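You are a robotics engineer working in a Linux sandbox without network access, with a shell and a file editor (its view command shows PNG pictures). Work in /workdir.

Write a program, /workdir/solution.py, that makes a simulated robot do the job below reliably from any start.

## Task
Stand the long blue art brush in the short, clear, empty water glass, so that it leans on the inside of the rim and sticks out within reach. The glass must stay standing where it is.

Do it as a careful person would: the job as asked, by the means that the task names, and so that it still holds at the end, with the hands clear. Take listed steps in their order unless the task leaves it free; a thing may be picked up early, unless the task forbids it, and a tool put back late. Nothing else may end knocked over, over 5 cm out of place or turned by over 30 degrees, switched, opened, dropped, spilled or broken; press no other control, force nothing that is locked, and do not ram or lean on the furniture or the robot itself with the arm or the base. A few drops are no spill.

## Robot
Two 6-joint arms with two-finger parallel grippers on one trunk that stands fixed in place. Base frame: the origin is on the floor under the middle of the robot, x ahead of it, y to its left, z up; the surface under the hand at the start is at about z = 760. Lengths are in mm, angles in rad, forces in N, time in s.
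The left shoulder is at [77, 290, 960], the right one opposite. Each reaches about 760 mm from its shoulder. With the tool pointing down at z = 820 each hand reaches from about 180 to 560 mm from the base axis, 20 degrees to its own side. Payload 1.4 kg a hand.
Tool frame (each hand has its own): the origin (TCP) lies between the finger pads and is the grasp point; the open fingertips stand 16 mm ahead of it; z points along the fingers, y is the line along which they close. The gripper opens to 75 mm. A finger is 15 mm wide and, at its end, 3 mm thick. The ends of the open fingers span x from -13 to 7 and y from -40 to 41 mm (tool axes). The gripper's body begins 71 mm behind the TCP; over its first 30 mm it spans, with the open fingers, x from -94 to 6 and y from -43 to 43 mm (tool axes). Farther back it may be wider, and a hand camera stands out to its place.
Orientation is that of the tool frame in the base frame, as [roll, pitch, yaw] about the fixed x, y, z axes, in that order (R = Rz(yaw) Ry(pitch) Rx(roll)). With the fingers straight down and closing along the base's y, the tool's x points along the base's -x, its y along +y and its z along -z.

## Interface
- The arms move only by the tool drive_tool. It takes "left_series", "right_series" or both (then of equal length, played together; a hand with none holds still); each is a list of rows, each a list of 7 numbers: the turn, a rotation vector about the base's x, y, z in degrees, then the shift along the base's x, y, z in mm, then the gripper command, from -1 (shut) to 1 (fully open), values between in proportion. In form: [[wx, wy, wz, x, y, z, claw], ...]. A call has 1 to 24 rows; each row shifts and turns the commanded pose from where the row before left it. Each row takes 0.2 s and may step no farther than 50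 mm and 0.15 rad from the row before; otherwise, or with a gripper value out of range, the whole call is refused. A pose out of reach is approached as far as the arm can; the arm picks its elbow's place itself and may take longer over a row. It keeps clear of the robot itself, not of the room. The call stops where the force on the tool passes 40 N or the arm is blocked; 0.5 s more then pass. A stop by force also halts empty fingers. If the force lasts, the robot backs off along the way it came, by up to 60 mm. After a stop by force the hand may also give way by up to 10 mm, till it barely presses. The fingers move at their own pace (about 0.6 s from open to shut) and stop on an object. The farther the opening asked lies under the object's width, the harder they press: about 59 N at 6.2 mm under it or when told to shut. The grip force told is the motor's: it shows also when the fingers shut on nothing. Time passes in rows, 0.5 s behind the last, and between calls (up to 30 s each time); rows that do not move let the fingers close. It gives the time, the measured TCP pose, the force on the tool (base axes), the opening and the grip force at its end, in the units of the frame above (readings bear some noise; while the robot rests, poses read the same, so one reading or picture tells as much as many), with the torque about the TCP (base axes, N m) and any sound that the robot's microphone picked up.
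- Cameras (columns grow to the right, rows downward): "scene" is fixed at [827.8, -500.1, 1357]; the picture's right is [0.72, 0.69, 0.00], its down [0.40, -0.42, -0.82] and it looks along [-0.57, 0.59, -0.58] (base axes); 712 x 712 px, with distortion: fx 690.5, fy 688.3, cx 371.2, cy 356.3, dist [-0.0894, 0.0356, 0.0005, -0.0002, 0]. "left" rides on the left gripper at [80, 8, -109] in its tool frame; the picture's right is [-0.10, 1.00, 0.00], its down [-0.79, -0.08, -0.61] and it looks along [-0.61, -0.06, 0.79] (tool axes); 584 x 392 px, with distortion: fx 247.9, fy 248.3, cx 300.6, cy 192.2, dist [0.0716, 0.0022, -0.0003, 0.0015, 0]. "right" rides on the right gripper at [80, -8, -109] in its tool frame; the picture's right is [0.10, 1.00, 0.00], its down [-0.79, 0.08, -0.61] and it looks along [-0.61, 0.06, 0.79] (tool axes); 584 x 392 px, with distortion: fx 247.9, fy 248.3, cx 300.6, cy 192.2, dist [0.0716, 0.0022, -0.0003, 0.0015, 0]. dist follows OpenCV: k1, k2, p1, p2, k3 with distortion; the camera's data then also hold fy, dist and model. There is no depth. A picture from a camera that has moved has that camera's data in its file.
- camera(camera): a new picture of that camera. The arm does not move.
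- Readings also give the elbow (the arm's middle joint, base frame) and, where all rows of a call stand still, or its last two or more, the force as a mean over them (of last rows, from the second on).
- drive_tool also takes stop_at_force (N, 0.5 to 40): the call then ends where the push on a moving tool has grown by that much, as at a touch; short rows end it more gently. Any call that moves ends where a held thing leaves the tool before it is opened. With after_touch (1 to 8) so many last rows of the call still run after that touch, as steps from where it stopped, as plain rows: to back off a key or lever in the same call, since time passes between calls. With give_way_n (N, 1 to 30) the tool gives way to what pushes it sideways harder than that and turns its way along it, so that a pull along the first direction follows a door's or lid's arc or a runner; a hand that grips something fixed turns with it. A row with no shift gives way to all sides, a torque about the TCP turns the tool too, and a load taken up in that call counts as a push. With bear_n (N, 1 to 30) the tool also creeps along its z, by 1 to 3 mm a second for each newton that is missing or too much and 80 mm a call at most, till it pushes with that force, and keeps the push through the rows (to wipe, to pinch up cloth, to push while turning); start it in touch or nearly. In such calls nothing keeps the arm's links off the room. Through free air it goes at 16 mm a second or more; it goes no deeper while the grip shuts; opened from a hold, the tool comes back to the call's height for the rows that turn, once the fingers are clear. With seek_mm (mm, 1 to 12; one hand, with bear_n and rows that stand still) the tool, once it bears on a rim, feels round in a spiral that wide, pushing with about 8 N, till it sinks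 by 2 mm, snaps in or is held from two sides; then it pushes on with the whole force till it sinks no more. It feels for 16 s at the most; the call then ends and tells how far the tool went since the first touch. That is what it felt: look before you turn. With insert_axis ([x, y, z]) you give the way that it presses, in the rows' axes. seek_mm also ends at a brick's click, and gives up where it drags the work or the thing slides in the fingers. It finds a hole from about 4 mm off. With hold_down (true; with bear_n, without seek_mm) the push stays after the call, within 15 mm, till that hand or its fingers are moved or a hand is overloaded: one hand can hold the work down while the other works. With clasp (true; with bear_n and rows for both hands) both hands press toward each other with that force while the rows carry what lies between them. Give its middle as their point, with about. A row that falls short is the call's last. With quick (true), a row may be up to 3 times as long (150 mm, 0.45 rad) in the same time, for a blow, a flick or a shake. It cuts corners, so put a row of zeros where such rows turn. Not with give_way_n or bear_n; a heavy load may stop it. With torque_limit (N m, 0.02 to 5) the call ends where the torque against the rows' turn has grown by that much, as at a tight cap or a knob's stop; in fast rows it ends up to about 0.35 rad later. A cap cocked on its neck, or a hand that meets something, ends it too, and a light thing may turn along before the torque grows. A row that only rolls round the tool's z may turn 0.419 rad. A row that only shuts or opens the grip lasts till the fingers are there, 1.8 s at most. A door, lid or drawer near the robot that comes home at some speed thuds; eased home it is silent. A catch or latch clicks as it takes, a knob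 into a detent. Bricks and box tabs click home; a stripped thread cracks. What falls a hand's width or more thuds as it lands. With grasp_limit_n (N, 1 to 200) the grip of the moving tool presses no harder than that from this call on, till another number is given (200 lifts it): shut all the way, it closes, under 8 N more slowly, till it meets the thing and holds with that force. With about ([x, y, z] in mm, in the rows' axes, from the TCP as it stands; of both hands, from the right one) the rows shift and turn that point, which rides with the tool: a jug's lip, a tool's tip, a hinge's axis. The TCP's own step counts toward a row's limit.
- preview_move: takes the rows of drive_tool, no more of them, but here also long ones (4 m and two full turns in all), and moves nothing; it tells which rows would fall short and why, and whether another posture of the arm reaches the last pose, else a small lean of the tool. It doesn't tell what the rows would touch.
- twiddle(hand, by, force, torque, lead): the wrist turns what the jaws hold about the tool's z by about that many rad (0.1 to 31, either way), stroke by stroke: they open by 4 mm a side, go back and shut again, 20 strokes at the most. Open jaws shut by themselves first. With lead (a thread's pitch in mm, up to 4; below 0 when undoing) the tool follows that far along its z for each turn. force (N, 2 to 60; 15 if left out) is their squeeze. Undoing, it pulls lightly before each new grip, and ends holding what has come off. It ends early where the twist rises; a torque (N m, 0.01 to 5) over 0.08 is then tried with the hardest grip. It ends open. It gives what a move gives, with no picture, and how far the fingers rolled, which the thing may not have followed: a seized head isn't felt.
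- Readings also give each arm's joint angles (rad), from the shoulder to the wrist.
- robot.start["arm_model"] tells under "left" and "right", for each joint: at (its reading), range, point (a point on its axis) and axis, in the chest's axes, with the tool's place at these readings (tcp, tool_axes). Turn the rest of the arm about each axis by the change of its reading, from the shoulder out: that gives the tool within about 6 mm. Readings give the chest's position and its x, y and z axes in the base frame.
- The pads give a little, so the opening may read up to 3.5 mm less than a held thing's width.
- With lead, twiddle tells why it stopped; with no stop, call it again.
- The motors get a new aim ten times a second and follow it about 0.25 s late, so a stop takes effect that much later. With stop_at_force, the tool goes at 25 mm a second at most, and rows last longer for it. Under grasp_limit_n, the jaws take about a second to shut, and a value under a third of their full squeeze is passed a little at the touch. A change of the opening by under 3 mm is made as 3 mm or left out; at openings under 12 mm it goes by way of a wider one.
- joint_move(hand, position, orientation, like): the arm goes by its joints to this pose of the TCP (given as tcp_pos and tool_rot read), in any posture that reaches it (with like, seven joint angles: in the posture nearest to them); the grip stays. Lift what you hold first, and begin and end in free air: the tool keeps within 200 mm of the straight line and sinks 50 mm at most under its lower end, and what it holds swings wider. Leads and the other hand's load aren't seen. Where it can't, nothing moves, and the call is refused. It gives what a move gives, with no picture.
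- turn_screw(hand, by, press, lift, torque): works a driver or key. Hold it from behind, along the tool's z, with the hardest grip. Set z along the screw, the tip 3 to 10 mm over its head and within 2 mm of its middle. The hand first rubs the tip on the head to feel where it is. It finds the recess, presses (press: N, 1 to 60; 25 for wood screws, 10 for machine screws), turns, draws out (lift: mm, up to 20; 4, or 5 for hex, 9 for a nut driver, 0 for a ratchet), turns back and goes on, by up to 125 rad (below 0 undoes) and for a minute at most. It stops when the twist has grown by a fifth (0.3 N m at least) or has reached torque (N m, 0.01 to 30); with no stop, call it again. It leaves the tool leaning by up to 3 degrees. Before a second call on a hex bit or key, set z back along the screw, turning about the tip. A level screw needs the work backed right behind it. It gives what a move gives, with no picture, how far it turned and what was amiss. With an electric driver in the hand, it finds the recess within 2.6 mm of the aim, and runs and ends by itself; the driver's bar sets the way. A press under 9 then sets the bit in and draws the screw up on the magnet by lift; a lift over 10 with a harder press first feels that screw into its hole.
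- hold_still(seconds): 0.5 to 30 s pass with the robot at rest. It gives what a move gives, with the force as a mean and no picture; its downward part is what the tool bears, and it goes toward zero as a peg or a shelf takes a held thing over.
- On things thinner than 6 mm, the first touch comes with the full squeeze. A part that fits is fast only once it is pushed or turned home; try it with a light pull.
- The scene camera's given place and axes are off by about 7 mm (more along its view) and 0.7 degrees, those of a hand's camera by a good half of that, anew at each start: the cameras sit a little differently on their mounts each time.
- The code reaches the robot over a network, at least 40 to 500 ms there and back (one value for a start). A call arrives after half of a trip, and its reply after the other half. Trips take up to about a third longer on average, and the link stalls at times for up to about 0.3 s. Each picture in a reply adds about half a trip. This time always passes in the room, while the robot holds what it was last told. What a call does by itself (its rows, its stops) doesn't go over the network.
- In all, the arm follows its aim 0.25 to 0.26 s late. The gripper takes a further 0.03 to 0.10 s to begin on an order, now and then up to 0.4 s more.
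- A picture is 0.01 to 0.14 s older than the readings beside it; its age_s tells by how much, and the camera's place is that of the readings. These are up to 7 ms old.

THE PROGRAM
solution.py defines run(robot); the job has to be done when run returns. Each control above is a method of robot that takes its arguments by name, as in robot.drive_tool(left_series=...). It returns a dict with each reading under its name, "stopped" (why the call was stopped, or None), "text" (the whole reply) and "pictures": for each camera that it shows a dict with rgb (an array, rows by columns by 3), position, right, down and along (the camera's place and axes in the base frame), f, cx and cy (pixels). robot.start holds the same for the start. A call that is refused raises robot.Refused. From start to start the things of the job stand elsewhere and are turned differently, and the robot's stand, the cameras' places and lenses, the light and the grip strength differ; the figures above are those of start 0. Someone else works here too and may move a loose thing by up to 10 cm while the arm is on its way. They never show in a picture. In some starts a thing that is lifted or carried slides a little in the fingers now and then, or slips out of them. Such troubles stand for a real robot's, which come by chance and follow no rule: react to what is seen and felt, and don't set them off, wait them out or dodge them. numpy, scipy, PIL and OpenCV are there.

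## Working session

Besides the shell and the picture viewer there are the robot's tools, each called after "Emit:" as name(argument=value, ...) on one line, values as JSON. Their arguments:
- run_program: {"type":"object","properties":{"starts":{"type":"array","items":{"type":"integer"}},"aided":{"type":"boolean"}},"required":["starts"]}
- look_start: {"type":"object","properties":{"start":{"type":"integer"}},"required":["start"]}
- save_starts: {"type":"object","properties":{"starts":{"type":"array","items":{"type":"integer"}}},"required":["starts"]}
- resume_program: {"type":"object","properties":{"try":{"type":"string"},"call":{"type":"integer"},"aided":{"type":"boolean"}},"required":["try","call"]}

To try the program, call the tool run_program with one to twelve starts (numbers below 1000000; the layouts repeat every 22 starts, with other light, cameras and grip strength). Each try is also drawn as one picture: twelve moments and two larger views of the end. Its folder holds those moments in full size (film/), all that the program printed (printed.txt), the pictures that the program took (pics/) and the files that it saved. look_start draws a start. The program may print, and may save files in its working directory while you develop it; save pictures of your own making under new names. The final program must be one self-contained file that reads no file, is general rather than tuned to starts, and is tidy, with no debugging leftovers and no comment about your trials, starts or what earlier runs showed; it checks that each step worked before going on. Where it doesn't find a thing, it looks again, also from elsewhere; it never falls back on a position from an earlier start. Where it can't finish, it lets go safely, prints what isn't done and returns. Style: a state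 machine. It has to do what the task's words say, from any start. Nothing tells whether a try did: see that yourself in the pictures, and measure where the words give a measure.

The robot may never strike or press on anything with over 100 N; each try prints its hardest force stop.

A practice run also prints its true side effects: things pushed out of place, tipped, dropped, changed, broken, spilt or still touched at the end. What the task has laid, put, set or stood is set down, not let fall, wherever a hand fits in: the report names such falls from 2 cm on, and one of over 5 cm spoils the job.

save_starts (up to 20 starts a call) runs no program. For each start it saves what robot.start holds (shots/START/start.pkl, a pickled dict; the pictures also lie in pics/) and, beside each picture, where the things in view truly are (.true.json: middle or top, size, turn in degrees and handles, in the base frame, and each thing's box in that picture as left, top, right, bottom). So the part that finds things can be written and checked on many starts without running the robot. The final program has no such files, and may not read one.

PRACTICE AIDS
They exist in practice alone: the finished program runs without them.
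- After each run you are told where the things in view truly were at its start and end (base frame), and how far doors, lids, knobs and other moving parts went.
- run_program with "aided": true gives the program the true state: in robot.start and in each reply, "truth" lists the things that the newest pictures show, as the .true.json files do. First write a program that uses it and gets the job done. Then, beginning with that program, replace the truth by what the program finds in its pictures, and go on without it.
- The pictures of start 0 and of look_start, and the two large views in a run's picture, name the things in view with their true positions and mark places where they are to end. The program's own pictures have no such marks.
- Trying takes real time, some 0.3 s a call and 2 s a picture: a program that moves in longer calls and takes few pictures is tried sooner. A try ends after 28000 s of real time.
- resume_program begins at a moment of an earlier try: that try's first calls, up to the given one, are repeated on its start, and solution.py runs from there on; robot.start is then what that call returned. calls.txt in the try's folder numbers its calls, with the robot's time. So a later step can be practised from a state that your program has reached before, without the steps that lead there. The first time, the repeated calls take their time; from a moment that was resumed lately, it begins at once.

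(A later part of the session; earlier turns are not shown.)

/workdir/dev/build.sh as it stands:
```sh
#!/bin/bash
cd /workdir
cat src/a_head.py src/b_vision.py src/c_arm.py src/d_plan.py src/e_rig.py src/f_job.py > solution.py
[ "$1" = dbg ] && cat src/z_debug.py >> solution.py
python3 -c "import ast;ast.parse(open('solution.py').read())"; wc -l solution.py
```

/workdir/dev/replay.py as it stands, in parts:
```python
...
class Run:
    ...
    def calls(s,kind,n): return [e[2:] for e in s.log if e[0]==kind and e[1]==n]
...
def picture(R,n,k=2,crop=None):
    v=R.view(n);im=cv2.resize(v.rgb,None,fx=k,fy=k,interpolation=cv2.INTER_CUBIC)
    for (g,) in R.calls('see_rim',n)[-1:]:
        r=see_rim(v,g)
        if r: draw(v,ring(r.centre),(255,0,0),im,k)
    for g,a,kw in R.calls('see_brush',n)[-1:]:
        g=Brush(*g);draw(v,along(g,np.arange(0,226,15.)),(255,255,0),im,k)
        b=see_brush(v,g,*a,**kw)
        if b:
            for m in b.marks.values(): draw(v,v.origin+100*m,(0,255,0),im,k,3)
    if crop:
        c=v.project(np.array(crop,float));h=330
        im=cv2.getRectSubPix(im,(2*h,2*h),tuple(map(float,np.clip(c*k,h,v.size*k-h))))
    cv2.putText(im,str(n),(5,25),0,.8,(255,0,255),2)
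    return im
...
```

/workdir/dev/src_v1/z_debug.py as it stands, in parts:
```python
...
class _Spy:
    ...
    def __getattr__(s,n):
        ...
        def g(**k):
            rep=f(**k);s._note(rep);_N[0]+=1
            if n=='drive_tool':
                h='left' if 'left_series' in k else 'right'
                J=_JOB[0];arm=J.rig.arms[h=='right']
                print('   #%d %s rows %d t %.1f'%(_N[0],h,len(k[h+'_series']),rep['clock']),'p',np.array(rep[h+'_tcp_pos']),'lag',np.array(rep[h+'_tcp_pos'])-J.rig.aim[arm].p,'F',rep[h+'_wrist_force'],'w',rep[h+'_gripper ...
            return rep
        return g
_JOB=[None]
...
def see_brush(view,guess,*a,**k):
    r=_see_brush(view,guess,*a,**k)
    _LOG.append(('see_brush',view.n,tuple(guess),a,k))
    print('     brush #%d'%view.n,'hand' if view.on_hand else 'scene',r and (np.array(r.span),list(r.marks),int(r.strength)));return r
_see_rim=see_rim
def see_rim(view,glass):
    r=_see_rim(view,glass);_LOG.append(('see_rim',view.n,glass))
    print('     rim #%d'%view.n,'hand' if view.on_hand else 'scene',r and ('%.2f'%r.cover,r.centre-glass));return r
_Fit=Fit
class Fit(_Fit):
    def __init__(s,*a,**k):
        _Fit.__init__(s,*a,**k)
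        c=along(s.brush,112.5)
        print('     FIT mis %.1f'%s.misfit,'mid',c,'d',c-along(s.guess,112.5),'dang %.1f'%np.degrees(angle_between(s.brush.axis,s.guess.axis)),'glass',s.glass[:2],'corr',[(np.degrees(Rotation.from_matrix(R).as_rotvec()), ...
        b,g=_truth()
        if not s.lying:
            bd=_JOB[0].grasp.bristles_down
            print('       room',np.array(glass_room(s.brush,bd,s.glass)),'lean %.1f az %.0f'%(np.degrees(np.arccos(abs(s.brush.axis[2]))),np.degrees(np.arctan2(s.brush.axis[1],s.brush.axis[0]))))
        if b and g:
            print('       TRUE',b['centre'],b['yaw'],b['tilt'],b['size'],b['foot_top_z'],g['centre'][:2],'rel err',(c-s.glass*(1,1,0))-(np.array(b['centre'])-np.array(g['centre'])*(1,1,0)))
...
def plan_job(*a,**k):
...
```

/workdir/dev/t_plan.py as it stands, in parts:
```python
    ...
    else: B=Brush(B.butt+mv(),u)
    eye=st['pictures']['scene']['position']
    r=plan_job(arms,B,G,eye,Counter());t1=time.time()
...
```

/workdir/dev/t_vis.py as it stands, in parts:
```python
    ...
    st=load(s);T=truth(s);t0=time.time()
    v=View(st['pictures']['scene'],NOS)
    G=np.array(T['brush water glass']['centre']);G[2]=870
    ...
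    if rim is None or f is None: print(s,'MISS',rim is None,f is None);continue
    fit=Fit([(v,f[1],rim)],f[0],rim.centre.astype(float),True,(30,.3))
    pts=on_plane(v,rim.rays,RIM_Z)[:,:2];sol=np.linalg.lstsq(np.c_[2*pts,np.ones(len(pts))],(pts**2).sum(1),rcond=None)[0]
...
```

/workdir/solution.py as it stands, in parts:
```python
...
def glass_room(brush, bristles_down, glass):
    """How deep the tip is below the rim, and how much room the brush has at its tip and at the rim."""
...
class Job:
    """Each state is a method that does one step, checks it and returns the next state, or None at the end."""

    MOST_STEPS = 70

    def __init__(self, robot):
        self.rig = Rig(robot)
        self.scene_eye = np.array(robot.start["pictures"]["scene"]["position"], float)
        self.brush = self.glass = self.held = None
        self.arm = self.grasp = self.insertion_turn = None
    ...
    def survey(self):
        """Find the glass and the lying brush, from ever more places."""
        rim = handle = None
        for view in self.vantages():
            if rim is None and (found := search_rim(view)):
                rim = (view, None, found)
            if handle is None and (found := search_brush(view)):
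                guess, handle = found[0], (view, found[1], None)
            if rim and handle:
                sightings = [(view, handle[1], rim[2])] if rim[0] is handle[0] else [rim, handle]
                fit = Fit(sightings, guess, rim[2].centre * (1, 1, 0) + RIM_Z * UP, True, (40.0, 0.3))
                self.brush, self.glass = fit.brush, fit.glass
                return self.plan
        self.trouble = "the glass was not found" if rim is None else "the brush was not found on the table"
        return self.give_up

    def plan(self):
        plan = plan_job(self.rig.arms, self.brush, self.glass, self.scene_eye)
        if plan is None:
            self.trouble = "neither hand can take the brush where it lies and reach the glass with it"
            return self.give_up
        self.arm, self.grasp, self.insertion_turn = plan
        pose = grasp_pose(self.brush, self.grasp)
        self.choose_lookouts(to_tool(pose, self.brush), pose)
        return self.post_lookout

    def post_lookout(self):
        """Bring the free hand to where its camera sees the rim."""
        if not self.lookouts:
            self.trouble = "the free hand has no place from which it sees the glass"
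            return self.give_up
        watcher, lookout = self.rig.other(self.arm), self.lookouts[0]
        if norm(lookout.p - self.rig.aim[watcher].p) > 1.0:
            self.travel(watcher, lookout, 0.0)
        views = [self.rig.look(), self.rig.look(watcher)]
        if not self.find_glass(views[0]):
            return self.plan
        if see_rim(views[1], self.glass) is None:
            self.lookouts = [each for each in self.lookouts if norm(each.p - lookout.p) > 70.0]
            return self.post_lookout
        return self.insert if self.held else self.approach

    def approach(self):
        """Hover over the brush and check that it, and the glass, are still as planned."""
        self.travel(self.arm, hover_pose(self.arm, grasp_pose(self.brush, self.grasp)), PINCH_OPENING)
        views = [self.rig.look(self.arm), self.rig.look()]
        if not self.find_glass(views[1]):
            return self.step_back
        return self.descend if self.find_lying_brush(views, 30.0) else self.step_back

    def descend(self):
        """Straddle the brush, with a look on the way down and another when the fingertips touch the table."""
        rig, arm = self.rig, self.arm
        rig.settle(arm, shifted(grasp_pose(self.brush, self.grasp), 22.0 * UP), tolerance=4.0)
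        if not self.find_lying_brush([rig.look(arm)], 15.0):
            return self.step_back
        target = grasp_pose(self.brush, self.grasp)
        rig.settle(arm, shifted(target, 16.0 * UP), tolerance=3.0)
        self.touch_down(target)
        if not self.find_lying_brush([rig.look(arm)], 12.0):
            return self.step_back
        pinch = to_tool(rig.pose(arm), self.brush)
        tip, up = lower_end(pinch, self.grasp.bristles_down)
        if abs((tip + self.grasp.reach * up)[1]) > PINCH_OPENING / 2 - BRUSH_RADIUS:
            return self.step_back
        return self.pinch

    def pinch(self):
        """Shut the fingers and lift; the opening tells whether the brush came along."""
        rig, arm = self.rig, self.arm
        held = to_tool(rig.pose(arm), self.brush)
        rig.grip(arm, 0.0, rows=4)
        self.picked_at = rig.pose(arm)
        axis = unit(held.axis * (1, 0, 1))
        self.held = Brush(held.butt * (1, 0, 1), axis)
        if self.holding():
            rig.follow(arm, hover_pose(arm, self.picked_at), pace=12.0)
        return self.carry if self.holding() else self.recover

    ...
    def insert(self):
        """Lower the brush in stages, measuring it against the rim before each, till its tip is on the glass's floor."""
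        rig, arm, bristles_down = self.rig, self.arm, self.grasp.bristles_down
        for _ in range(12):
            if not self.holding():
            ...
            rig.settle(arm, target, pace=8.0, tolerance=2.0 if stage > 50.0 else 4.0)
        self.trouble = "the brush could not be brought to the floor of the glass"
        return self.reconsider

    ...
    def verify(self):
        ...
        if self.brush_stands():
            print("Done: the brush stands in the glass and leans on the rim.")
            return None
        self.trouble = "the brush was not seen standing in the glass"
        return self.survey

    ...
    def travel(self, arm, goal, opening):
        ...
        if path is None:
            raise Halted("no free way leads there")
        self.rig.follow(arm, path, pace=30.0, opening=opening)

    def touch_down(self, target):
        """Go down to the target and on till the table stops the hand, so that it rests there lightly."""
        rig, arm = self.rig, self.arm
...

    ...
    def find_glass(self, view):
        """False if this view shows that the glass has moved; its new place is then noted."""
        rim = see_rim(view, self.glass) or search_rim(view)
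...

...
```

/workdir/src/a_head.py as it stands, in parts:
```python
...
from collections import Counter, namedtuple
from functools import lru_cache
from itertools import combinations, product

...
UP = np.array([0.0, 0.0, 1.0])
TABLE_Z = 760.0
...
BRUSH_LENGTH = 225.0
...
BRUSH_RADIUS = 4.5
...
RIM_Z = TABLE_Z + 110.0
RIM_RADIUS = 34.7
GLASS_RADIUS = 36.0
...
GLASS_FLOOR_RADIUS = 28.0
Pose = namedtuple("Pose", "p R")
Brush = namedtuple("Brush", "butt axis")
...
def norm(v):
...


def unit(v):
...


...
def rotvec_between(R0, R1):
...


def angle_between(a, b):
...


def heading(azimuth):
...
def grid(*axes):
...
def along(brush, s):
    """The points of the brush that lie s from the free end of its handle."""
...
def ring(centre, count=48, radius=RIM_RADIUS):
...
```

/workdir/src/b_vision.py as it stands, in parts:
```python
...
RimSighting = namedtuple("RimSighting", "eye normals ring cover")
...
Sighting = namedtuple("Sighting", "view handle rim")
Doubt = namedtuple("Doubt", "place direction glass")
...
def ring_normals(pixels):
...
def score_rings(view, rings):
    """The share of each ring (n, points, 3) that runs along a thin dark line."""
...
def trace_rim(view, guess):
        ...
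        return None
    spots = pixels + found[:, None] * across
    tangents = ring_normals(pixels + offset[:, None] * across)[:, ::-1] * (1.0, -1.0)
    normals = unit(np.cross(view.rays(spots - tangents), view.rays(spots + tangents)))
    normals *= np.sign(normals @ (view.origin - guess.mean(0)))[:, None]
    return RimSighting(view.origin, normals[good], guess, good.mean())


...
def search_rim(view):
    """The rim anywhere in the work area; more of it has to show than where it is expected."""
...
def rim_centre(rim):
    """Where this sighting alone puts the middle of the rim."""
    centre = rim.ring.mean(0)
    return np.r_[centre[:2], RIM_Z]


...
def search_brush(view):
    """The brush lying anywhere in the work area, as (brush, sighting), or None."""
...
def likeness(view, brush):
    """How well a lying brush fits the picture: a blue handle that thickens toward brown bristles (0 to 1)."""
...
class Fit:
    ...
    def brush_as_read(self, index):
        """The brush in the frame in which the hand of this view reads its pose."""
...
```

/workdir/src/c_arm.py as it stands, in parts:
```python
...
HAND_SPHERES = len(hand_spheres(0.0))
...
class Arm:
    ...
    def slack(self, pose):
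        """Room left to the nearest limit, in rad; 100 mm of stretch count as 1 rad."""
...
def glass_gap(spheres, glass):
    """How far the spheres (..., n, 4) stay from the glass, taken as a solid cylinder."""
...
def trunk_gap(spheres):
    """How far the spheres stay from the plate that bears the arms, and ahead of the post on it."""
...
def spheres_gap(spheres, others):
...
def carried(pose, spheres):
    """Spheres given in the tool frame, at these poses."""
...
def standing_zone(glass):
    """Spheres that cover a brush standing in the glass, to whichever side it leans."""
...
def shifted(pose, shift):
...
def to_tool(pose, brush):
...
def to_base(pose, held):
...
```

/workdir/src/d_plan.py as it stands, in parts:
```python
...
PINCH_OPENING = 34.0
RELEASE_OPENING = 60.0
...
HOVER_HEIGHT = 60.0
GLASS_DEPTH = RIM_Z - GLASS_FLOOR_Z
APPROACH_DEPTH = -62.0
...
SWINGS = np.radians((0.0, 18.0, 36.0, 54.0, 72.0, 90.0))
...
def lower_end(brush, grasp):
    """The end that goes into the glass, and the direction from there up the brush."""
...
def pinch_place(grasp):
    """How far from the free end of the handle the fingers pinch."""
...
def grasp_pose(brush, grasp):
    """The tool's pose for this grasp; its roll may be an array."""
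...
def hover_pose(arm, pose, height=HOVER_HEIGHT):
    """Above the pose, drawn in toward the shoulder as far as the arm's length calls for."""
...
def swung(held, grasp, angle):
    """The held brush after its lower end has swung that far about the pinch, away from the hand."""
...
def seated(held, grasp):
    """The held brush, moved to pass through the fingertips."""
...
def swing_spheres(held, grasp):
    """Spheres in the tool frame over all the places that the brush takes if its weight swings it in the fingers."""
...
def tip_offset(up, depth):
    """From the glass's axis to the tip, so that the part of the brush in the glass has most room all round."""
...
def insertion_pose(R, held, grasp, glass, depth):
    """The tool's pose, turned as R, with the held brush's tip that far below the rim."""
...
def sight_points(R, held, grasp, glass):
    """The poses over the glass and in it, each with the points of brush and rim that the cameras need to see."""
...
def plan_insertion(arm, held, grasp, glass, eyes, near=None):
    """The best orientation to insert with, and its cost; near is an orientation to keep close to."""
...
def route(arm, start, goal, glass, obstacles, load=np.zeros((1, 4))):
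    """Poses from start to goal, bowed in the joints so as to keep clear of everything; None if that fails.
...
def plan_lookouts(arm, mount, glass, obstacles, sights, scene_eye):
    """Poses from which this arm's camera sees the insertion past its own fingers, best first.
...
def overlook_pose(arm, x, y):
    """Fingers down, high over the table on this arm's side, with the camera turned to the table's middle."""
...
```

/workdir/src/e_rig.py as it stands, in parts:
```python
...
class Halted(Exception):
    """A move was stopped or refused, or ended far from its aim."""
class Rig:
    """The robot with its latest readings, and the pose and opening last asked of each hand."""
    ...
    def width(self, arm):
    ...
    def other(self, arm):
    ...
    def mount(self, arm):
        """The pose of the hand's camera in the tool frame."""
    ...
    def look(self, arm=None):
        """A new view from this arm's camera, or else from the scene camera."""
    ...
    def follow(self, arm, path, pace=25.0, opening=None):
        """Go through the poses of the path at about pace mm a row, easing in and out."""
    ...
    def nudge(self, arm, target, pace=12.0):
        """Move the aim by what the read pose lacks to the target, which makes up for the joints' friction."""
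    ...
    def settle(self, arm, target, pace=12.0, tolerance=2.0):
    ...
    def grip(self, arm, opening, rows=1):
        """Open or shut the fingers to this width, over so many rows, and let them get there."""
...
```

```bash
cd /workdir; cat > src/f_job.py <<'E'


# ----------------------------------------------------------- state machine

Fitting = namedtuple("Fitting", "depth astray tip_room rim_room")
Fitting.__doc__ = """How far the brush's tip is below the rim and off its best line, and how much
room the brush has to the glass's wall at its tip and where it passes the rim."""


def fitting(brush, grasp, glass):
    tip, up = lower_end(brush, grasp)
    depth = RIM_Z - tip[2]
    wall = np.interp(depth, (0.0, GLASS_DEPTH), (RIM_RADIUS - 1.5, GLASS_FLOOR_RADIUS))
    crossing = tip + up * max(depth, 0.0) / max(up[2], 0.1)
    return Fitting(depth, norm((tip - glass - tip_offset(up, depth))[:2]), wall - 1.5 - norm((tip - glass)[:2]),
                   RIM_RADIUS - 1.5 - BRUSH_RADIUS - norm((crossing - glass)[:2]))


def standing_brush(grasp, glass, lean, azimuth):
    """A brush on the floor of the glass that leans so far to that side."""
    up = heading(azimuth) * np.sin(lean) + UP * np.cos(lean)
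    tip = glass + tip_offset(up, GLASS_DEPTH) - GLASS_DEPTH * UP
    return Brush(tip + BRUSH_LENGTH * up, -up) if grasp.bristles_down else Brush(tip, up)


class Job:
    """Each state is a method that does one step, checks it and returns the next state, or None at the end."""

    MOST_STEPS = 90
    MOST_ENTRIES = 6
    STAGES = (-22.0, 30.0, 80.0, GLASS_DEPTH - 2.0)

    def __init__(self, robot):
        self.rig = Rig(robot)
        self.scene_eye = np.array(robot.start["pictures"]["scene"]["position"], float)
        self.glass = None             # the middle of the rim
        self.brush = None             # the brush where it lies
        self.held = None              # the brush in the tool frame, while it is gripped
        self.may_stand = False        # the brush left the fingers at the glass and was not found lying since
        self.arm = self.grasp = self.insertion_turn = self.picked_at = None
        self.lookouts = []            # poses for the free hand's camera, the one in use first
        self.rims = {}                # the last sighting of the rim from the scene camera and from a hand
        self.tried = Counter()
        self.entries = 0              # tries at the glass with the present grip
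        self.trouble = "the brush is not in the glass"

    @property
    def watcher(self):
        return self.rig.other(self.arm)

    def run(self):
        state = self.survey
        for _ in range(self.MOST_STEPS):
            print(state.__name__)
            try:
                state = state()
            except Halted as halt:
                state = self.setback(f"a move was halted ({halt})", self.recover)
            if state is None:
                return
        self.give_up()

    def setback(self, trouble, next_state):
        print(f"  {trouble}")
        self.trouble = trouble
        return next_state

    # -- states

    def survey(self):
        """Find the glass and the lying brush, from ever more places."""
        rim = handle = None
        for view in self.vantages():
            if rim is None:
                found = (self.glass is not None and self.rim_in(view)) or search_rim(view)
                rim, self.glass = (Sighting(view, None, found), rim_centre(found)) if found else (None, None)
            if handle is None and (found := search_brush(view)) and not self.may_be_standing(view, found[1]):
                guess, handle = found[0], Sighting(view, found[1], None)
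            if rim and handle:
                sightings = [handle._replace(rim=rim.rim)] if rim.view is handle.view else [handle, rim]
                fit = Fit(sightings, guess, self.glass, Doubt(40.0, 0.3, 40.0))
                self.brush, self.glass = fit.brush, fit.glass
                return self.plan
        return self.setback("the brush was not found on the table" if rim else "the glass was not found", self.give_up)

    def plan(self):
        """Choose the arm, the grasp, the way into the glass and the places to watch it from."""
        plan = plan_job(self.rig.arms, self.brush, self.glass, self.scene_eye, self.tried)
        if plan is None:
            return self.setback("neither hand can take the brush where it lies and reach the glass", self.give_up)
        self.arm, self.grasp, self.insertion_turn = plan
        self.tried[self.arm, self.grasp[:4]] += 1
        pose = grasp_pose(self.brush, self.grasp)
        self.choose_lookouts(to_tool(pose, self.brush), [pose, hover_pose(self.arm, pose)])
        return self.post_lookout

    def post_lookout(self):
        """Bring the free hand to where its camera sees the rim."""
        if not self.go_to_lookout():
            return self.setback("the free hand found no place from which it sees the glass",
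                                self.put_back if self.held else self.step_back)
        view = self.rig.look(self.watcher)
        if self.glass_moved(self.rig.look(), view):
            return self.replan if self.held else self.plan
        if self.rim_in(view) is None:
            self.drop_lookout()
            return self.post_lookout
        return self.carry if self.held else self.approach

    def approach(self):
        """Hover over the brush and check that it, and the glass, are still as planned."""
        self.travel(self.arm, hover_pose(self.arm, grasp_pose(self.brush, self.grasp)), PINCH_OPENING)
        views = [self.rig.look(self.arm), self.rig.look()]
        if not self.find_lying_brush(views, 40.0):
            return self.setback("the brush is not where it was", self.survey)
        self.may_stand = False
        pose = grasp_pose(self.brush, self.grasp)
        room = glass_gap(self.arm.spheres(pose, PINCH_OPENING), self.glass)
        if self.glass_moved(views[1]) or self.arm.slack(pose) < 0.02 or room < 10.0:
            return self.plan
        return self.descend

    def descend(self):
        """Straddle the brush, with a look on the way down and another when the fingertips touch the table."""
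        rig, arm = self.rig, self.arm
        rig.settle(arm, shifted(grasp_pose(self.brush, self.grasp), 26.0 * UP), tolerance=5.0)
        if not self.find_lying_brush([rig.look(arm)], 15.0):
            return self.setback("the brush is not under the hand", self.step_back)
        target = grasp_pose(self.brush, self.grasp)
        rig.settle(arm, shifted(target, 16.0 * UP), tolerance=4.0)
        self.touch_down(target)
        if not self.find_lying_brush([rig.look(arm)], 12.0):
            return self.setback("the brush is not under the hand", self.step_back)
        aside = along(to_tool(rig.pose(arm), self.brush), pinch_place(self.grasp))[1]
        if abs(aside) > PINCH_OPENING / 2 - BRUSH_RADIUS:
            return self.setback("the brush is not between the fingers", self.step_back)
        return self.pinch

    def pinch(self):
        """Shut the fingers and lift; the opening tells whether the brush came along."""
        rig, arm = self.rig, self.arm
        lying = to_tool(rig.pose(arm), self.brush)
        axis, place = unit(lying.axis * (1, 0, 1)), pinch_place(self.grasp)
        self.held, self.entries = Brush(along(lying, place) * (1, 0, 1) - place * axis, axis), 0
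        self.picked_at = rig.pose(arm)
        rig.grip(arm, 0.0, rows=4)
        if self.holding():
            rig.follow(arm, hover_pose(arm, self.picked_at), pace=12.0)
        return self.carry if self.holding() else self.recover

    def carry(self):
        """Turn the brush upright on the way to a place well above the glass."""
        if self.glass_moved(self.rig.look()):
            return self.replan
        self.travel(self.arm, insertion_pose(self.insertion_turn, self.held, self.grasp, self.glass, APPROACH_DEPTH))
        return self.aim if self.holding() else self.recover

    def aim(self):
        """Measure how the brush now sits in the fingers, and turn the hand to suit."""
        rig, arm = self.rig, self.arm
        scene, side = rig.look(), rig.look(self.watcher)
        if self.glass_moved(scene, side):
            return self.replan
        pose = rig.pose(arm)
        guesses = [to_base(pose, swung(self.held, self.grasp, angle)) for angle in (*SWINGS, -SWINGS[1])]
        fit = self.measure(chain([scene, side], self.other_lookouts()), guesses, Doubt(14.0, 0.5, 25.0))
        if not self.holding():
            return self.recover
        if fit is None:
            return self.setback("the held brush could not be measured against the glass", self.replan)
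        self.held, self.glass = to_tool(pose, fit.brush), fit.glass
        R, cost = plan_insertion(arm, seated(self.held, self.grasp), self.grasp, self.glass, [self.scene_eye], pose.R)
        if np.isinf(cost) or norm(rotvec_between(pose.R, R)) > 0.25:
            return self.replan
        rig.nudge(arm, insertion_pose(R, self.held, self.grasp, self.glass, self.STAGES[0] - 10.0))
        return self.insert

    def insert(self):
        """Lower the brush in stages, measuring it against the rim after each, till its tip is at the glass's floor."""
        rig, arm = self.rig, self.arm
        stage = self.STAGES[0]
        for _ in range(10):
            self.bring_tip(stage)
            if not self.holding():
                return self.recover
            pose = rig.pose(arm)
            fit = self.track(to_base(pose, self.held))
            if fit is None:
                return self.setback("the brush or the glass is not seen as expected", self.back_out)
            self.held, self.glass = to_tool(pose, fit.brush), fit.glass
            now = fitting(fit.brush, self.grasp, self.glass)
            room = min(now.tip_room, now.rim_room)
            if now.depth > 0.0 and room < -4.0:
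                return self.setback("the brush missed the opening", self.back_out)
            if now.depth > GLASS_DEPTH - 7.0:
                return self.release
            if now.astray < 7.0 or (now.depth > 0.0 and room > 13.0):
                stage = next((depth for depth in self.STAGES if depth > stage), stage)
        return self.setback("the brush could not be brought to the floor of the glass", self.back_out)

    def release(self):
        """Open slowly, so that the brush sinks against the rim, and draw the hand back off it."""
        rig, arm = self.rig, self.arm
        self.held, self.may_stand = None, True
        rig.grip(arm, RELEASE_OPENING, rows=8)
        pose = rig.aim[arm]
        back = [shifted(pose, length * (0.1 * UP - pose.R[:, 2])) for length in (80.0, 65.0, 50.0, 30.0)]
        rig.follow(arm, next((each for each in back if arm.slack(each) > 0.02), back[-1]), pace=10.0)
        self.clear_off(arm)
        return self.verify

    def verify(self):
        """See whether the brush stands on the floor of the glass and touches the rim from inside."""
        guesses = [standing_brush(self.grasp, self.glass, 0.0, 0.0)]
        guesses += [standing_brush(self.grasp, self.glass, 0.45, azimuth) for azimuth in np.arange(8) * np.pi / 4]
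        views = chain([self.rig.look(), self.rig.look(self.watcher)], self.other_lookouts())
        fit = self.measure(views, guesses, Doubt(30.0, 0.5, 25.0))
        if fit:
            now = fitting(fit.brush, self.grasp, fit.glass)
            if now.depth > GLASS_DEPTH - 25.0 and now.tip_room > -12.0 and abs(now.rim_room) < 9.0:
                return self.finish
        return self.setback("the brush was not seen standing in the glass", self.survey)

    def finish(self):
        with suppress(Halted):
            self.clear_off(self.watcher)
        print("Done: the brush stands in the glass and leans on the rim.")
        return None

    def back_out(self):
        """Lift the brush out of the glass for a new try."""
        self.lift_out()
        return self.replan

    def replan(self):
        """Plan the way into the glass anew for the brush as it is held; after many tries, take it anew."""
        self.entries += 1
        held = seated(self.held, self.grasp)
        self.insertion_turn, cost = plan_insertion(self.arm, held, self.grasp, self.glass, [self.scene_eye])
        if np.isinf(cost) or self.entries > self.MOST_ENTRIES:
            return self.setback("the brush can't be put into the glass as it is held", self.put_back)
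        self.choose_lookouts(held, [])
        return self.post_lookout

    def put_back(self):
        self.lay_down()
        return self.step_back

    def step_back(self):
        """Lift the empty hand off the table, to find everything anew."""
        pose = self.rig.pose(self.arm)
        if pose.p[2] < TABLE_Z + HOVER_HEIGHT:
            self.rig.follow(self.arm, hover_pose(self.arm, pose), opening=PINCH_OPENING)
        return self.survey

    def recover(self):
        """Go on after a halted move or a lost brush."""
        if self.holding():
            return self.back_out
        if self.held is None:
            return self.survey if self.arm is None else self.step_back
        at_glass = self.tip_over_glass()
        self.held = None
        if not at_glass:
            self.rig.grip(self.arm, PINCH_OPENING)
        return self.setback("the brush is not in the fingers", self.release if at_glass else self.step_back)

    def give_up(self):
        if self.holding():
            with suppress(Halted):
                self.lift_out()
                self.lay_down()
                self.step_back()
        print(f"Not done: the brush is not known to stand in the glass; {self.trouble}.")
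        return None

    # -- moves

    def travel(self, arm, goal, opening=None):
        """Take a hand to the goal, clear of the glass, the brush and the other arm."""
        rig = self.rig
        obstacles, load = [rig.spheres(rig.other(arm))], np.zeros((1, 4))
        if self.held and arm is self.arm:
            load = swing_spheres(self.held, self.grasp)
        elif self.held:
            obstacles.append(carried(rig.pose(self.arm), swing_spheres(self.held, self.grasp)))
        if self.may_stand and self.glass is not None:
            obstacles.append(standing_zone(self.glass))
        path = route(arm, rig.aim[arm], goal, self.glass, np.concatenate(obstacles), load)
        if path is None:
            raise Halted("no free way leads there")
        rig.follow(arm, path, pace=24.0 if self.held else 32.0, opening=opening)

    def touch_down(self, target):
        """Go down to the target and on till the table stops the hand, so that it rests there lightly."""
        rig, arm = self.rig, self.arm
        rig.nudge(arm, shifted(target, -3.0 * UP), pace=5.0)
        for _ in range(8):
            height = rig.pose(arm).p[2]
            if height < target.p[2] - 14.0:
                return
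            rig.follow(arm, shifted(rig.aim[arm], -5.0 * UP), pace=5.0)
            if height - rig.pose(arm).p[2] < 1.5:
                return

    def bring_tip(self, depth):
        """Shift the hand, without turning it, till the tip is on its line into the glass at this depth."""
        for _ in range(3):
            pose = self.rig.pose(self.arm)
            target = insertion_pose(pose.R, self.held, self.grasp, self.glass, depth)
            lacking = target.p - pose.p
            if norm(lacking[:2]) < 4.0 and -2.5 < lacking[2] < 7.0:
                return
            self.rig.nudge(self.arm, target, pace=8.0)

    def lift_out(self):
        pose = self.rig.pose(self.arm)
        rise = fitting(to_base(pose, self.held), self.grasp, self.glass).depth - APPROACH_DEPTH
        if self.tip_over_glass() and rise > 0.0:
            self.rig.follow(self.arm, shifted(self.rig.aim[self.arm], rise * UP), pace=10.0)

    def lay_down(self):
        """Lay the held brush where it was taken from, and let go."""
        self.travel(self.arm, hover_pose(self.arm, self.picked_at))
        self.touch_down(self.picked_at)
        self.held = None
        self.rig.grip(self.arm, PINCH_OPENING, rows=3)

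    def clear_off(self, arm):
        """Unless the hand is well clear of the glass and whatever stands in it, shift it the way that gains most room."""
        start = self.rig.aim[arm]
        azimuth, elevation, length = grid(np.radians(np.arange(0, 360, 20)), np.radians((0, 25, 50, 75)), (50.0, 90.0))
        ways = (heading(azimuth) * np.cos(elevation)[:, None] + UP * np.sin(elevation)[:, None]) * length[:, None]
        steps = start.p + ways[:, None] * np.linspace(0.0, 1.0, 5)[:, None]
        poses = Pose(steps, np.broadcast_to(start.R, (*steps.shape, 3)))
        spheres = arm.spheres(poses, self.rig.width(arm))
        room = np.minimum(spheres_gap(spheres, standing_zone(self.glass)), glass_gap(spheres, self.glass))
        free = np.minimum.reduce([spheres_gap(spheres, self.rig.spheres(self.rig.other(arm))),
                                  trunk_gap(spheres[..., :HAND_SPHERES, :]), 600.0 * arm.slack(poses)])[:, 1:]
        merit = np.where((free.min(1) > 15.0) & (room.min(1) > room[:, 0] - 1.0), room.mean(1), -np.inf)
        if room[0, 0] < 70.0 and np.isfinite(merit.max()):
            self.rig.follow(arm, shifted(start, ways[merit.argmax()]), pace=18.0)

    # -- the free hand's camera

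    def choose_lookouts(self, held, other_poses):
        """Rank the places for the free hand that are clear of the holding arm here, at the glass and at other_poses."""
        rig, arm = self.rig, self.arm
        over, *_ = poses = [insertion_pose(self.insertion_turn, held, self.grasp, self.glass, depth)
                            for depth in (APPROACH_DEPTH, GLASS_DEPTH)]
        obstacles = [arm.spheres(pose, PINCH_OPENING) for pose in (*poses, *other_poses, rig.pose(arm))]
        obstacles += [standing_zone(self.glass), carried(over, swing_spheres(held, self.grasp))]
        sights = [(arm.spheres(pose, 9.0), points)
                  for pose, points in sight_points(self.insertion_turn, held, self.grasp, self.glass)]
        self.lookouts = plan_lookouts(self.watcher, rig.mount(self.watcher), self.glass, np.concatenate(obstacles),
                                      sights, self.scene_eye)

    def drop_lookout(self):
        self.lookouts = [each for each in self.lookouts if norm(each.p - self.lookouts[0].p) > 90.0]

    def go_to_lookout(self):
        """Move the free hand to the best lookout that it can get to; False if there is none."""
        while self.lookouts:
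            with suppress(Halted):
                if norm(self.lookouts[0].p - self.rig.aim[self.watcher].p) > 1.0:
                    self.travel(self.watcher, self.lookouts[0], 0.0)
                return True
            self.drop_lookout()
        return False

    def other_lookouts(self):
        """Views of the glass from the next few lookouts."""
        for _ in range(3):
            self.drop_lookout()
            if self.go_to_lookout():
                yield self.rig.look(self.watcher)

    # -- looking

    def vantages(self):
        """Views of the table: first without moving, then with the hands drawn aside, then from over it."""
        rig = self.rig
        yield rig.look()
        for arm in rig.arms:
            yield rig.look(arm)
        for (x, y), arm in product(((270.0, 330.0), (290.0, 150.0), (420.0, 260.0)), rig.arms):
            pose = overlook_pose(arm, x, y)
            if self.may_stand and self.glass is not None:
                if spheres_gap(arm.spheres(pose, PINCH_OPENING), standing_zone(self.glass)) < 30.0:
                    continue
            with suppress(Halted):
                self.travel(arm, pose, PINCH_OPENING)
            yield rig.look()
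            yield rig.look(arm)

    def holding(self):
        return self.held is not None and 1.2 < self.rig.width(self.arm) < 13.0

    def tip_over_glass(self):
        tip = lower_end(to_base(self.rig.pose(self.arm), self.held), self.grasp)[0]
        return norm((tip - self.glass)[:2]) < 2 * GLASS_RADIUS

    def may_be_standing(self, view, handle):
        """Whether a brush that seems to lie may be the one that was left in the glass."""
        return self.may_stand and (self.glass is None or abs(handle.normal @ (self.glass - view.origin)) < 45.0)

    def rim_in(self, view):
        """The rim as this view shows it. If much of it is hidden, but the rest is unmoved, the last sighting holds."""
        rim, last = see_rim(view, self.glass), self.rims.get(view.on_hand)
        if last and norm(last.eye - view.origin) < 0.5 and (rim is None or rim.cover < last.cover - 0.15):
            if score_rings(view, last.ring[None])[0] > 0.25:
                return last
        self.rims[view.on_hand] = rim
        return rim

    def glass_moved(self, *views):
        """Whether the first of these views that shows the glass has it elsewhere; its new place is then noted."""
        for view in views:
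            rim = self.rim_in(view) or search_rim(view)
            if rim:
                moved = norm(rim_centre(rim) - self.glass) > (55.0 if view.on_hand else 24.0)
                if moved:
                    print("  the glass has moved")
                    self.glass = rim_centre(rim)
                return moved
        return False

    def find_lying_brush(self, views, band):
        """Refine where the brush lies as the hand reads it; False unless the first view shows it within band."""
        sightings = [Sighting(view, see_brush(view, self.brush, band, 50.0), None) for view in views]
        if sightings[0].handle is None:
            return False
        fit = Fit(sightings, self.brush, self.glass, Doubt(band / 2, 0.1, 1.0))
        brush = fit.brush_as_read(0)
        ends = np.array([0.0, BRUSH_LENGTH])
        if fit.misfit > 6.0 or norm(along(brush, ends) - along(self.brush, ends)).max() > band + 15.0:
            return False
        self.brush = brush
        return True

    def sightings(self, view, guesses, slack):
        """The different brushes that this view shows near the guesses, each together with the rim."""
        rim = self.rim_in(view)
        if rim is None:
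            return []
        offset = rim.ring.mean(0) - self.glass
        handles = filter(None, (see_brush(view, Brush(guess.butt + offset, guess.axis), 30.0, slack) for guess in guesses))
        found = []
        for handle in sorted(handles, key=lambda handle: -handle.strength):
            if all(abs(handle.normal @ other.handle.normal) < 0.998 for other in found):
                marks = {place: ray for place, ray in handle.marks.items()
                         if not self.held or abs(place - pinch_place(self.grasp)) > 35.0}
                found.append(Sighting(view, handle._replace(marks=marks), rim))
        return found[:3]

    def first_fit(self, choices, guess, doubt):
        """The fit to the first set of sightings that agree with each other and with the guess, or None."""
        fits = (Fit(choice, guess, self.glass, doubt, pinch_place(self.grasp)) for choice in choices)
        return next((fit for fit in fits if fit.misfit < 4.0), None)

    def measure(self, views, guesses, doubt):
        """Fit the upright brush and the glass to two of the views, taking no more of these than it needs."""
        earlier = []
        for view in views:
            latest = self.sightings(view, guesses, 40.0)
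            pairs = [(a, b) for a, b in product(earlier, latest) if a.handle.marks or b.handle.marks]
            fit = self.first_fit(pairs, guesses[0], doubt)
            if fit:
                return fit
            earlier += latest
        return None

    def track(self, guess):
        """Follow the brush from where it was last measured; one view will do if the other doesn't show it."""
        views = (self.rig.look(self.watcher), self.rig.look())
        seen = [sighting for view in views for sighting in self.sightings(view, [guess], 20.0)]
        unmarked = [each._replace(handle=each.handle._replace(marks={})) for each in seen]
        return self.first_fit([seen, unmarked] if seen else [], guess, Doubt(4.0, 0.08, 2.0))


def run(robot):
    Job(robot).run()
E
python3 - <<'E'
s=open('/workdir/src/a_head.py').read()
s=s.replace("from functools import lru_cache\nfrom itertools import combinations, product","from contextlib import suppress\nfrom functools import lru_cache\nfrom itertools import chain, product")
open('/workdir/src/a_head.py','w').write(s)
s=open('/workdir/src/z_debug.py').read()
s=s.replace("r.centre-glass","r.ring.mean(0)-glass")
s=s.replace("""            bd=_JOB[0].grasp.bristles_down
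            print('       room',np.array(glass_room(s.brush,bd,s.glass)),""","""            bd=_JOB[0].grasp;J=_JOB[0];P=J.rig.pose(J.arm)
            print('       depth/astray/tip/rim',np.array(fitting(s.brush,bd,s.glass)),'pinch in tool',along(to_tool(P,s.brush),pinch_place(bd)),'axis',100*to_tool(P,s.brush).axis,""")
s=s.replace("""    print('     brush #%d'%view.n,'hand' if view.on_hand else 'scene',r and (np.array(r.span),list(r.marks),int(r.strength)));return r""","""    return r""")
s=s.replace("""        c=along(s.brush,112.5)
""","""        c=along(s.brush,112.5)
        print('     seen',[('#%d'%v.n,'hand' if v.on_hand else 'scene',h and ([int(x) for x in h.span],list(h.marks),int(h.strength)),r and round(float(r.cover),2)) for v,h,r in s.sightings])
""")
s=s.replace("""    print('     rim #%d'%view.n,'hand' if view.on_hand else 'scene',r and ('%.2f'%r.cover,r.ring.mean(0)-glass));return r""","""    if r is None or r.cover<.55: print('     rim #%d'%view.n,'hand' if view.on_hand else 'scene',r and ('%.2f'%r.cover,r.ring.mean(0)-glass))
    return r""")
open('/workdir/src/z_debug.py','w').write(s)
s=open('/workdir/dev/replay.py').read()
s=s.replace("ring(r.centre)","r.ring").replace("R.calls('see_brush',n)[-1:]","R.calls('see_brush',n)[:1]")
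open('/workdir/dev/replay.py','w').write(s)
s=open('/workdir/dev/t_vis.py').read()
i=s.index("    fit=Fit(")
s=s[:i]+'''    fit=Fit([Sighting(v,f[1],rim)],f[0],rim_centre(rim).astype(float),Doubt(40,.3,40))
    print(s,'cover %.2f'%rim.cover,'raw',rim_centre(rim)-G,'dG',fit.glass-G,'dB',along(fit.brush,112.5)-along(B,112.5),'ang %.1f'%np.degrees(angle_between(fit.brush.axis,u)),'like %.2f'%likeness(v,f[0]),list(f[1].marks),'mis %.1f'%fit.misfit,'t %.1f %.1f %.1f'%(t1-t0,t2-t1,time.time()-t2))
'''
open('/workdir/dev/t_vis.py','w').write(s)
E
python3 dev/t_vis.py; dev/build.sh dbg
```

```text
0 cover 0.95 raw [3. 3. 0.] dG [8.5 0.8 0. ] dB [ 9.6  0.3 -1.2] ang 1.3 like 0.94 [0.0, 166.0] mis 1.6 t 0.7 0.0 0.0
1 cover 1.00 raw [19. -9.  0.] dG [ 5.5 -5.3  0. ] dB [ 4.4 -4.7 -0.8] ang 0.5 like 0.90 [0.0, 166.0] mis 1.3 t 0.5 0.0 0.0
2 MISS True False
3 cover 0.92 raw [-3.  2.  0.] dG [1.4 0.7 0. ] dB [ 1.1  3.2 -1. ] ang 0.4 like 0.95 [0.0, 166.0] mis 0.9 t 0.5 0.0 0.0
4 cover 1.00 raw [-9.  3.  0.] dG [-3.7  0.4  0. ] dB [-5.3 -0.6 -0.2] ang 0.3 like 0.98 [0.0, 166.0] mis 0.7 t 0.6 0.0 0.0
5 cover 0.80 raw [-8. -5.  0.] dG [ 4.  -2.2  0. ] dB [ 2.1 -0.2 -0.9] ang 0.3 like 0.94 [0.0, 166.0] mis 1.3 t 0.6 0.0 0.0
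6 cover 1.00 raw [ 7. -8.  0.] dG [ 1.  -2.6  0. ] dB [-0.9 -5.4 -1.2] ang 0.6 like 0.94 [0.0, 166.0] mis 1.5 t 0.5 0.0 0.0
7 cover 0.95 raw [-3.  5.  0.] dG [ 7.6 -0.5  0. ] dB [ 7.2 -0.7 -1.3] ang 0.7 like 0.97 [0.0, 166.0] mis 1.1 t 0.4 0.0 0.0
8 cover 0.77 raw [-12.  -2.   0.] dG [2.6 7.1 0. ] dB [ 2.2  7.3 -1.1] ang 1.0 like 0.96 [0.0, 166.0] mis 1.4 t 0.6 0.0 0.0
9 cover 1.00 raw [ 5. -6.  0.] dG [ 3.8 -3.6  0. ] dB [ 3.3 -5.3 -1.1] ang 0.3 like 0.93 [0.0, 166.0] mis 1.0 t 0.5 0.0 0.0
10 cover 0.89 raw [6. 6. 0.] dG [4.  7.5 0. ] dB [ 3.4  5.1 -0.5] ang 0.6 like 0.95 [0.0, 166.0] mis 0.7 t 0.6 0.0 0.0
11 cover 0.53 raw [  3. -19.   0.] dG [0.5 6.5 0. ] dB [-4.   4.  -1.6] ang 1.0 like 0.98 [0.0, 166.0] mis 1.6 t 0.7 0.0 0.0
12 cover 0.95 raw [  5. -13.   0.] dG [ -0.6 -11.3   0. ] dB [-3.5 -9.3 -0.5] ang 2.0 like 0.98 [0.0, 166.0] mis 0.5 t 0.6 0.0 0.0
13 cover 0.64 raw [4. 1. 0.] dG [7.9 0.7 0. ] dB [ 5.8  2.3 -0.7] ang 1.2 like 0.95 [0.0, 166.0] mis 0.4 t 0.5 0.0 0.0
14 cover 0.98 raw [ 1. -3.  0.] dG [-3.4  4.8  0. ] dB [-2.8  5.7 -0.4] ang 0.4 like 0.96 [0.0, 166.0] mis 1.3 t 0.5 0.0 0.0
15 cover 0.94 raw [-12.   0.   0.] dG [ 3.2 -1.   0. ] dB [-0.2  0.1 -1.1] ang 1.1 like 0.94 [0.0, 166.0] mis 1.3 t 0.5 0.0 0.0
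16 cover 0.94 raw [-5. -8.  0.] dG [10.1  1.1  0. ] dB [ 9.9  0.4 -1.1] ang 0.3 like 0.98 [0.0, 166.0] mis 1.0 t 0.6 0.0 0.0
17 cover 0.97 raw [ 3. -6.  0.] dG [ 2.1 -1.1  0. ] dB [-1.5 -0.8 -1.2] ang 1.3 like 0.93 [0.0, 166.0] mis 1.5 t 0.4 0.0 0.0
18 cover 0.56 raw [-1. -0.  0.] dG [-4.7  2.1  0. ] dB [-5.3  3.3 -1. ] ang 1.0 like 0.93 [0.0, 166.0] mis 1.1 t 0.5 0.0 0.0
19 cover 0.70 raw [-29.   9.   0.] dG [-7.  12.8  0. ] dB [-7.4 13.4 -0.8] ang 1.8 like 0.98 [0.0, 166.0] mis 1.3 t 0.6 0.0 0.0
20 cover 1.00 raw [21.  2.  0.] dG [16.7  0.2  0. ] dB [17.4 -0.9 -0.7] ang 0.8 like 0.95 [0.0, 166.0] mis 0.6 t 0.6 0.0 0.0
21 cover 0.78 raw [14. -8.  0.] dG [21.  -6.9  0. ] dB [19.1 -7.1 -0.4] ang 0.3 like 0.99 [0.0, 166.0] mis 0.5 t 0.6 0.0 0.0
22 cover 0.98 raw [ 0. -2.  0.] dG [ 3.5 -1.9  0. ] dB [ 1.6 -3.  -1.2] ang 1.0 like 0.94 [0.0, 166.0] mis 1.7 t 0.5 0.0 0.0
23 cover 0.80 raw [ 4. -3.  0.] dG [ 6.4 -0.6  0. ] dB [ 5.3 -0.5 -0.6] ang 0.7 like 0.95 [0.0, 166.0] mis 0.6 t 0.5 0.0 0.0
24 cover 0.98 raw [ 9. -3.  0.] dG [ 2.6 -1.1  0. ] dB [ 2.7 -2.6 -1.1] ang 1.3 like 0.96 [0.0, 166.0] mis 1.1 t 0.5 0.0 0.0
25 cover 0.75 raw [6. 5. 0.] dG [-1.2  4.4  0. ] dB [-1.4  5.8 -0.1] ang 0.7 like 0.98 [0.0, 166.0] mis 0.7 t 0.5 0.0 0.0
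26 cover 0.89 raw [-6. -2.  0.] dG [-2.9 -0.8  0. ] dB [-2.8 -3.2 -1.1] ang 0.2 like 0.94 [0.0, 166.0] mis 1.1 t 0.5 0.0 0.0
27 cover 0.98 raw [-2. -8.  0.] dG [ 6.  -2.4  0. ] dB [ 6.1 -3.4 -1.1] ang 0.7 like 0.98 [0.0, 166.0] mis 1.1 t 0.4 0.0 0.0
28 cover 0.95 raw [-11.  10.   0.] dG [-7.9  8.5  0. ] dB [-10.7   6.8  -1.2] ang 1.9 like 0.95 [0.0, 166.0] mis 1.4 t 0.4 0.0 0.0
29 cover 1.00 raw [ 9. -7.  0.] dG [ 2.8 -7.2  0. ] dB [ 0.6 -7.5 -1.2] ang 1.0 like 0.94 [0.0, 166.0] mis 1.3 t 0.4 0.0 0.0
30 cover 1.00 raw [-24.   1.   0.] dG [-8.6 10.1  0. ] dB [-7.   9.2 -1.1] ang 0.9 like 0.96 [0.0, 166.0] mis 1.9 t 0.6 0.0 0.0
31 cover 0.80 raw [23. 30.  0.] dG [-2.6 10.3  0. ] dB [-4.   7.2 -1.1] ang 1.1 like 0.92 [0.0, 166.0] mis 1.6 t 0.8 0.0 0.0
32 cover 0.62 raw [ 3. -3.  0.] dG [ -0.3 -24.9   0. ] dB [  4.6 -22.3  -0.3] ang 0.9 like 0.98 [0.0, 166.0] mis 2.1 t 0.8 0.0 0.0
33 cover 0.86 raw [-9. -7.  0.] dG [-2.1 -3.1  0. ] dB [-3.2 -4.7 -1.1] ang 1.1 like 0.94 [0.0, 166.0] mis 1.3 t 0.6 0.0 0.0
34 cover 0.92 raw [  2. -10.   0.] dG [  2.7 -12.4   0. ] dB [  1.  -11.5  -0.5] ang 0.2 like 0.94 [0.0, 166.0] mis 0.6 t 0.7 0.0 0.0
35 cover 0.62 raw [-8.  4.  0.] dG [-4.2  2.9  0. ] dB [-2.4  4.6 -0.9] ang 1.5 like 0.96 [0.0, 166.0] mis 0.9 t 0.7 0.0 0.0
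36 cover 0.73 raw [ 7. -0.  0.] dG [0.6 0.2 0. ] dB [ 1.  -0.3 -1.2] ang 0.6 like 0.95 [0.0, 166.0] mis 1.0 t 0.6 0.0 0.0
37 cover 0.91 raw [9. 3. 0.] dG [4.7 5.3 0. ] dB [ 5.6  6.2 -1.2] ang 0.7 like 0.92 [0.0, 166.0] mis 1.4 t 0.6 0.0 0.0
38 cover 0.77 raw [-2.  7.  0.] dG [-3.4  7.2  0. ] dB [-5.2  8.6 -0.8] ang 0.5 like 0.95 [0.0, 166.0] mis 0.9 t 0.7 0.0 0.0
39 cover 0.98 raw [-12.  12.   0.] dG [1.8 6.8 0. ] dB [-1.9  7.6 -1.2] ang 1.2 like 0.97 [0.0, 166.0] mis 1.4 t 0.6 0.1 0.0
1448 solution.py
```

```bash
cd /workdir; python3 - <<'E'
s=open('src/b_vision.py').read()
s=s.replace('''    spots = pixels + found[:, None] * across
    tangents = ring_normals(pixels + offset[:, None] * across)[:, ::-1] * (1.0, -1.0)
''','''    spots, curve = pixels + found[:, None] * across, pixels + offset[:, None] * across
    tangents = ring_normals(curve)[:, ::-1] * (1.0, -1.0)
''')
s=s.replace('''    return RimSighting(view.origin, normals[good], guess, good.mean())''','''    traced = view.origin + view.rays(curve) * norm(guess - view.origin)[:, None]
    return RimSighting(view.origin, normals[good], traced, good.mean())''')
s=s.replace('''    centre = rim.ring.mean(0)
    return np.r_[centre[:2], RIM_Z]
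''','''    return np.r_[rim.ring.mean(0)[:2], RIM_Z]


def rim_shift(before, after):
    """How far the glass went between two sightings from the same place."""
    rays = np.array([before.ring.mean(0), after.ring.mean(0)]) - before.eye
    return np.diff(rays / rays[:, 2:], axis=0)[0] * (RIM_Z - before.eye[2])
''')
open('src/b_vision.py','w').write(s)
s=open('src/f_job.py').read()
i=s.index('    def rim_in(');j=s.index('    def find_lying_brush')
s=s[:i]+'''    def last_rim(self, view):
        last = self.rims.get(view.on_hand)
        return last if last and norm(last.eye - view.origin) < 0.5 else None

    def rim_in(self, view, anywhere=False):
        """The rim as this view shows it. If much of it is hidden, but the rest is unmoved, the last sighting holds."""
        last = self.last_rim(view)
        rim = None if self.glass is None else see_rim(view, self.glass)
        if last and (rim is None or rim.cover < last.cover - 0.15) and score_rings(view, last.ring[None])[0] > 0.25:
            return last
        if anywhere and (rim is None or rim.cover < 0.55):
            rim = max(filter(None, (rim, search_rim(view))), key=lambda each: each.cover, default=None)
        if rim:
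            self.rims[view.on_hand] = rim
        return rim

    def glass_moved(self, *views):
        """Whether the first of these views that shows the glass has it elsewhere; its new place is then noted."""
        for view in views:
            last, rim = self.last_rim(view), self.rim_in(view, anywhere=True)
            if rim:
                shift = rim_shift(last, rim) if last else rim_centre(rim) - self.glass
                if norm(shift) < (12.0 if last else 55.0):
                    return False
                print("  the glass has moved")
                self.glass, self.rims = self.glass + shift, {view.on_hand: rim}
                return True
        return False

'''+s[j:]
s=s.replace("found = (self.glass is not None and self.rim_in(view)) or search_rim(view)","found = self.rim_in(view, anywhere=True)")
open('src/f_job.py','w').write(s)
E
dev/build.sh dbg
```

```text
1462 solution.py
```

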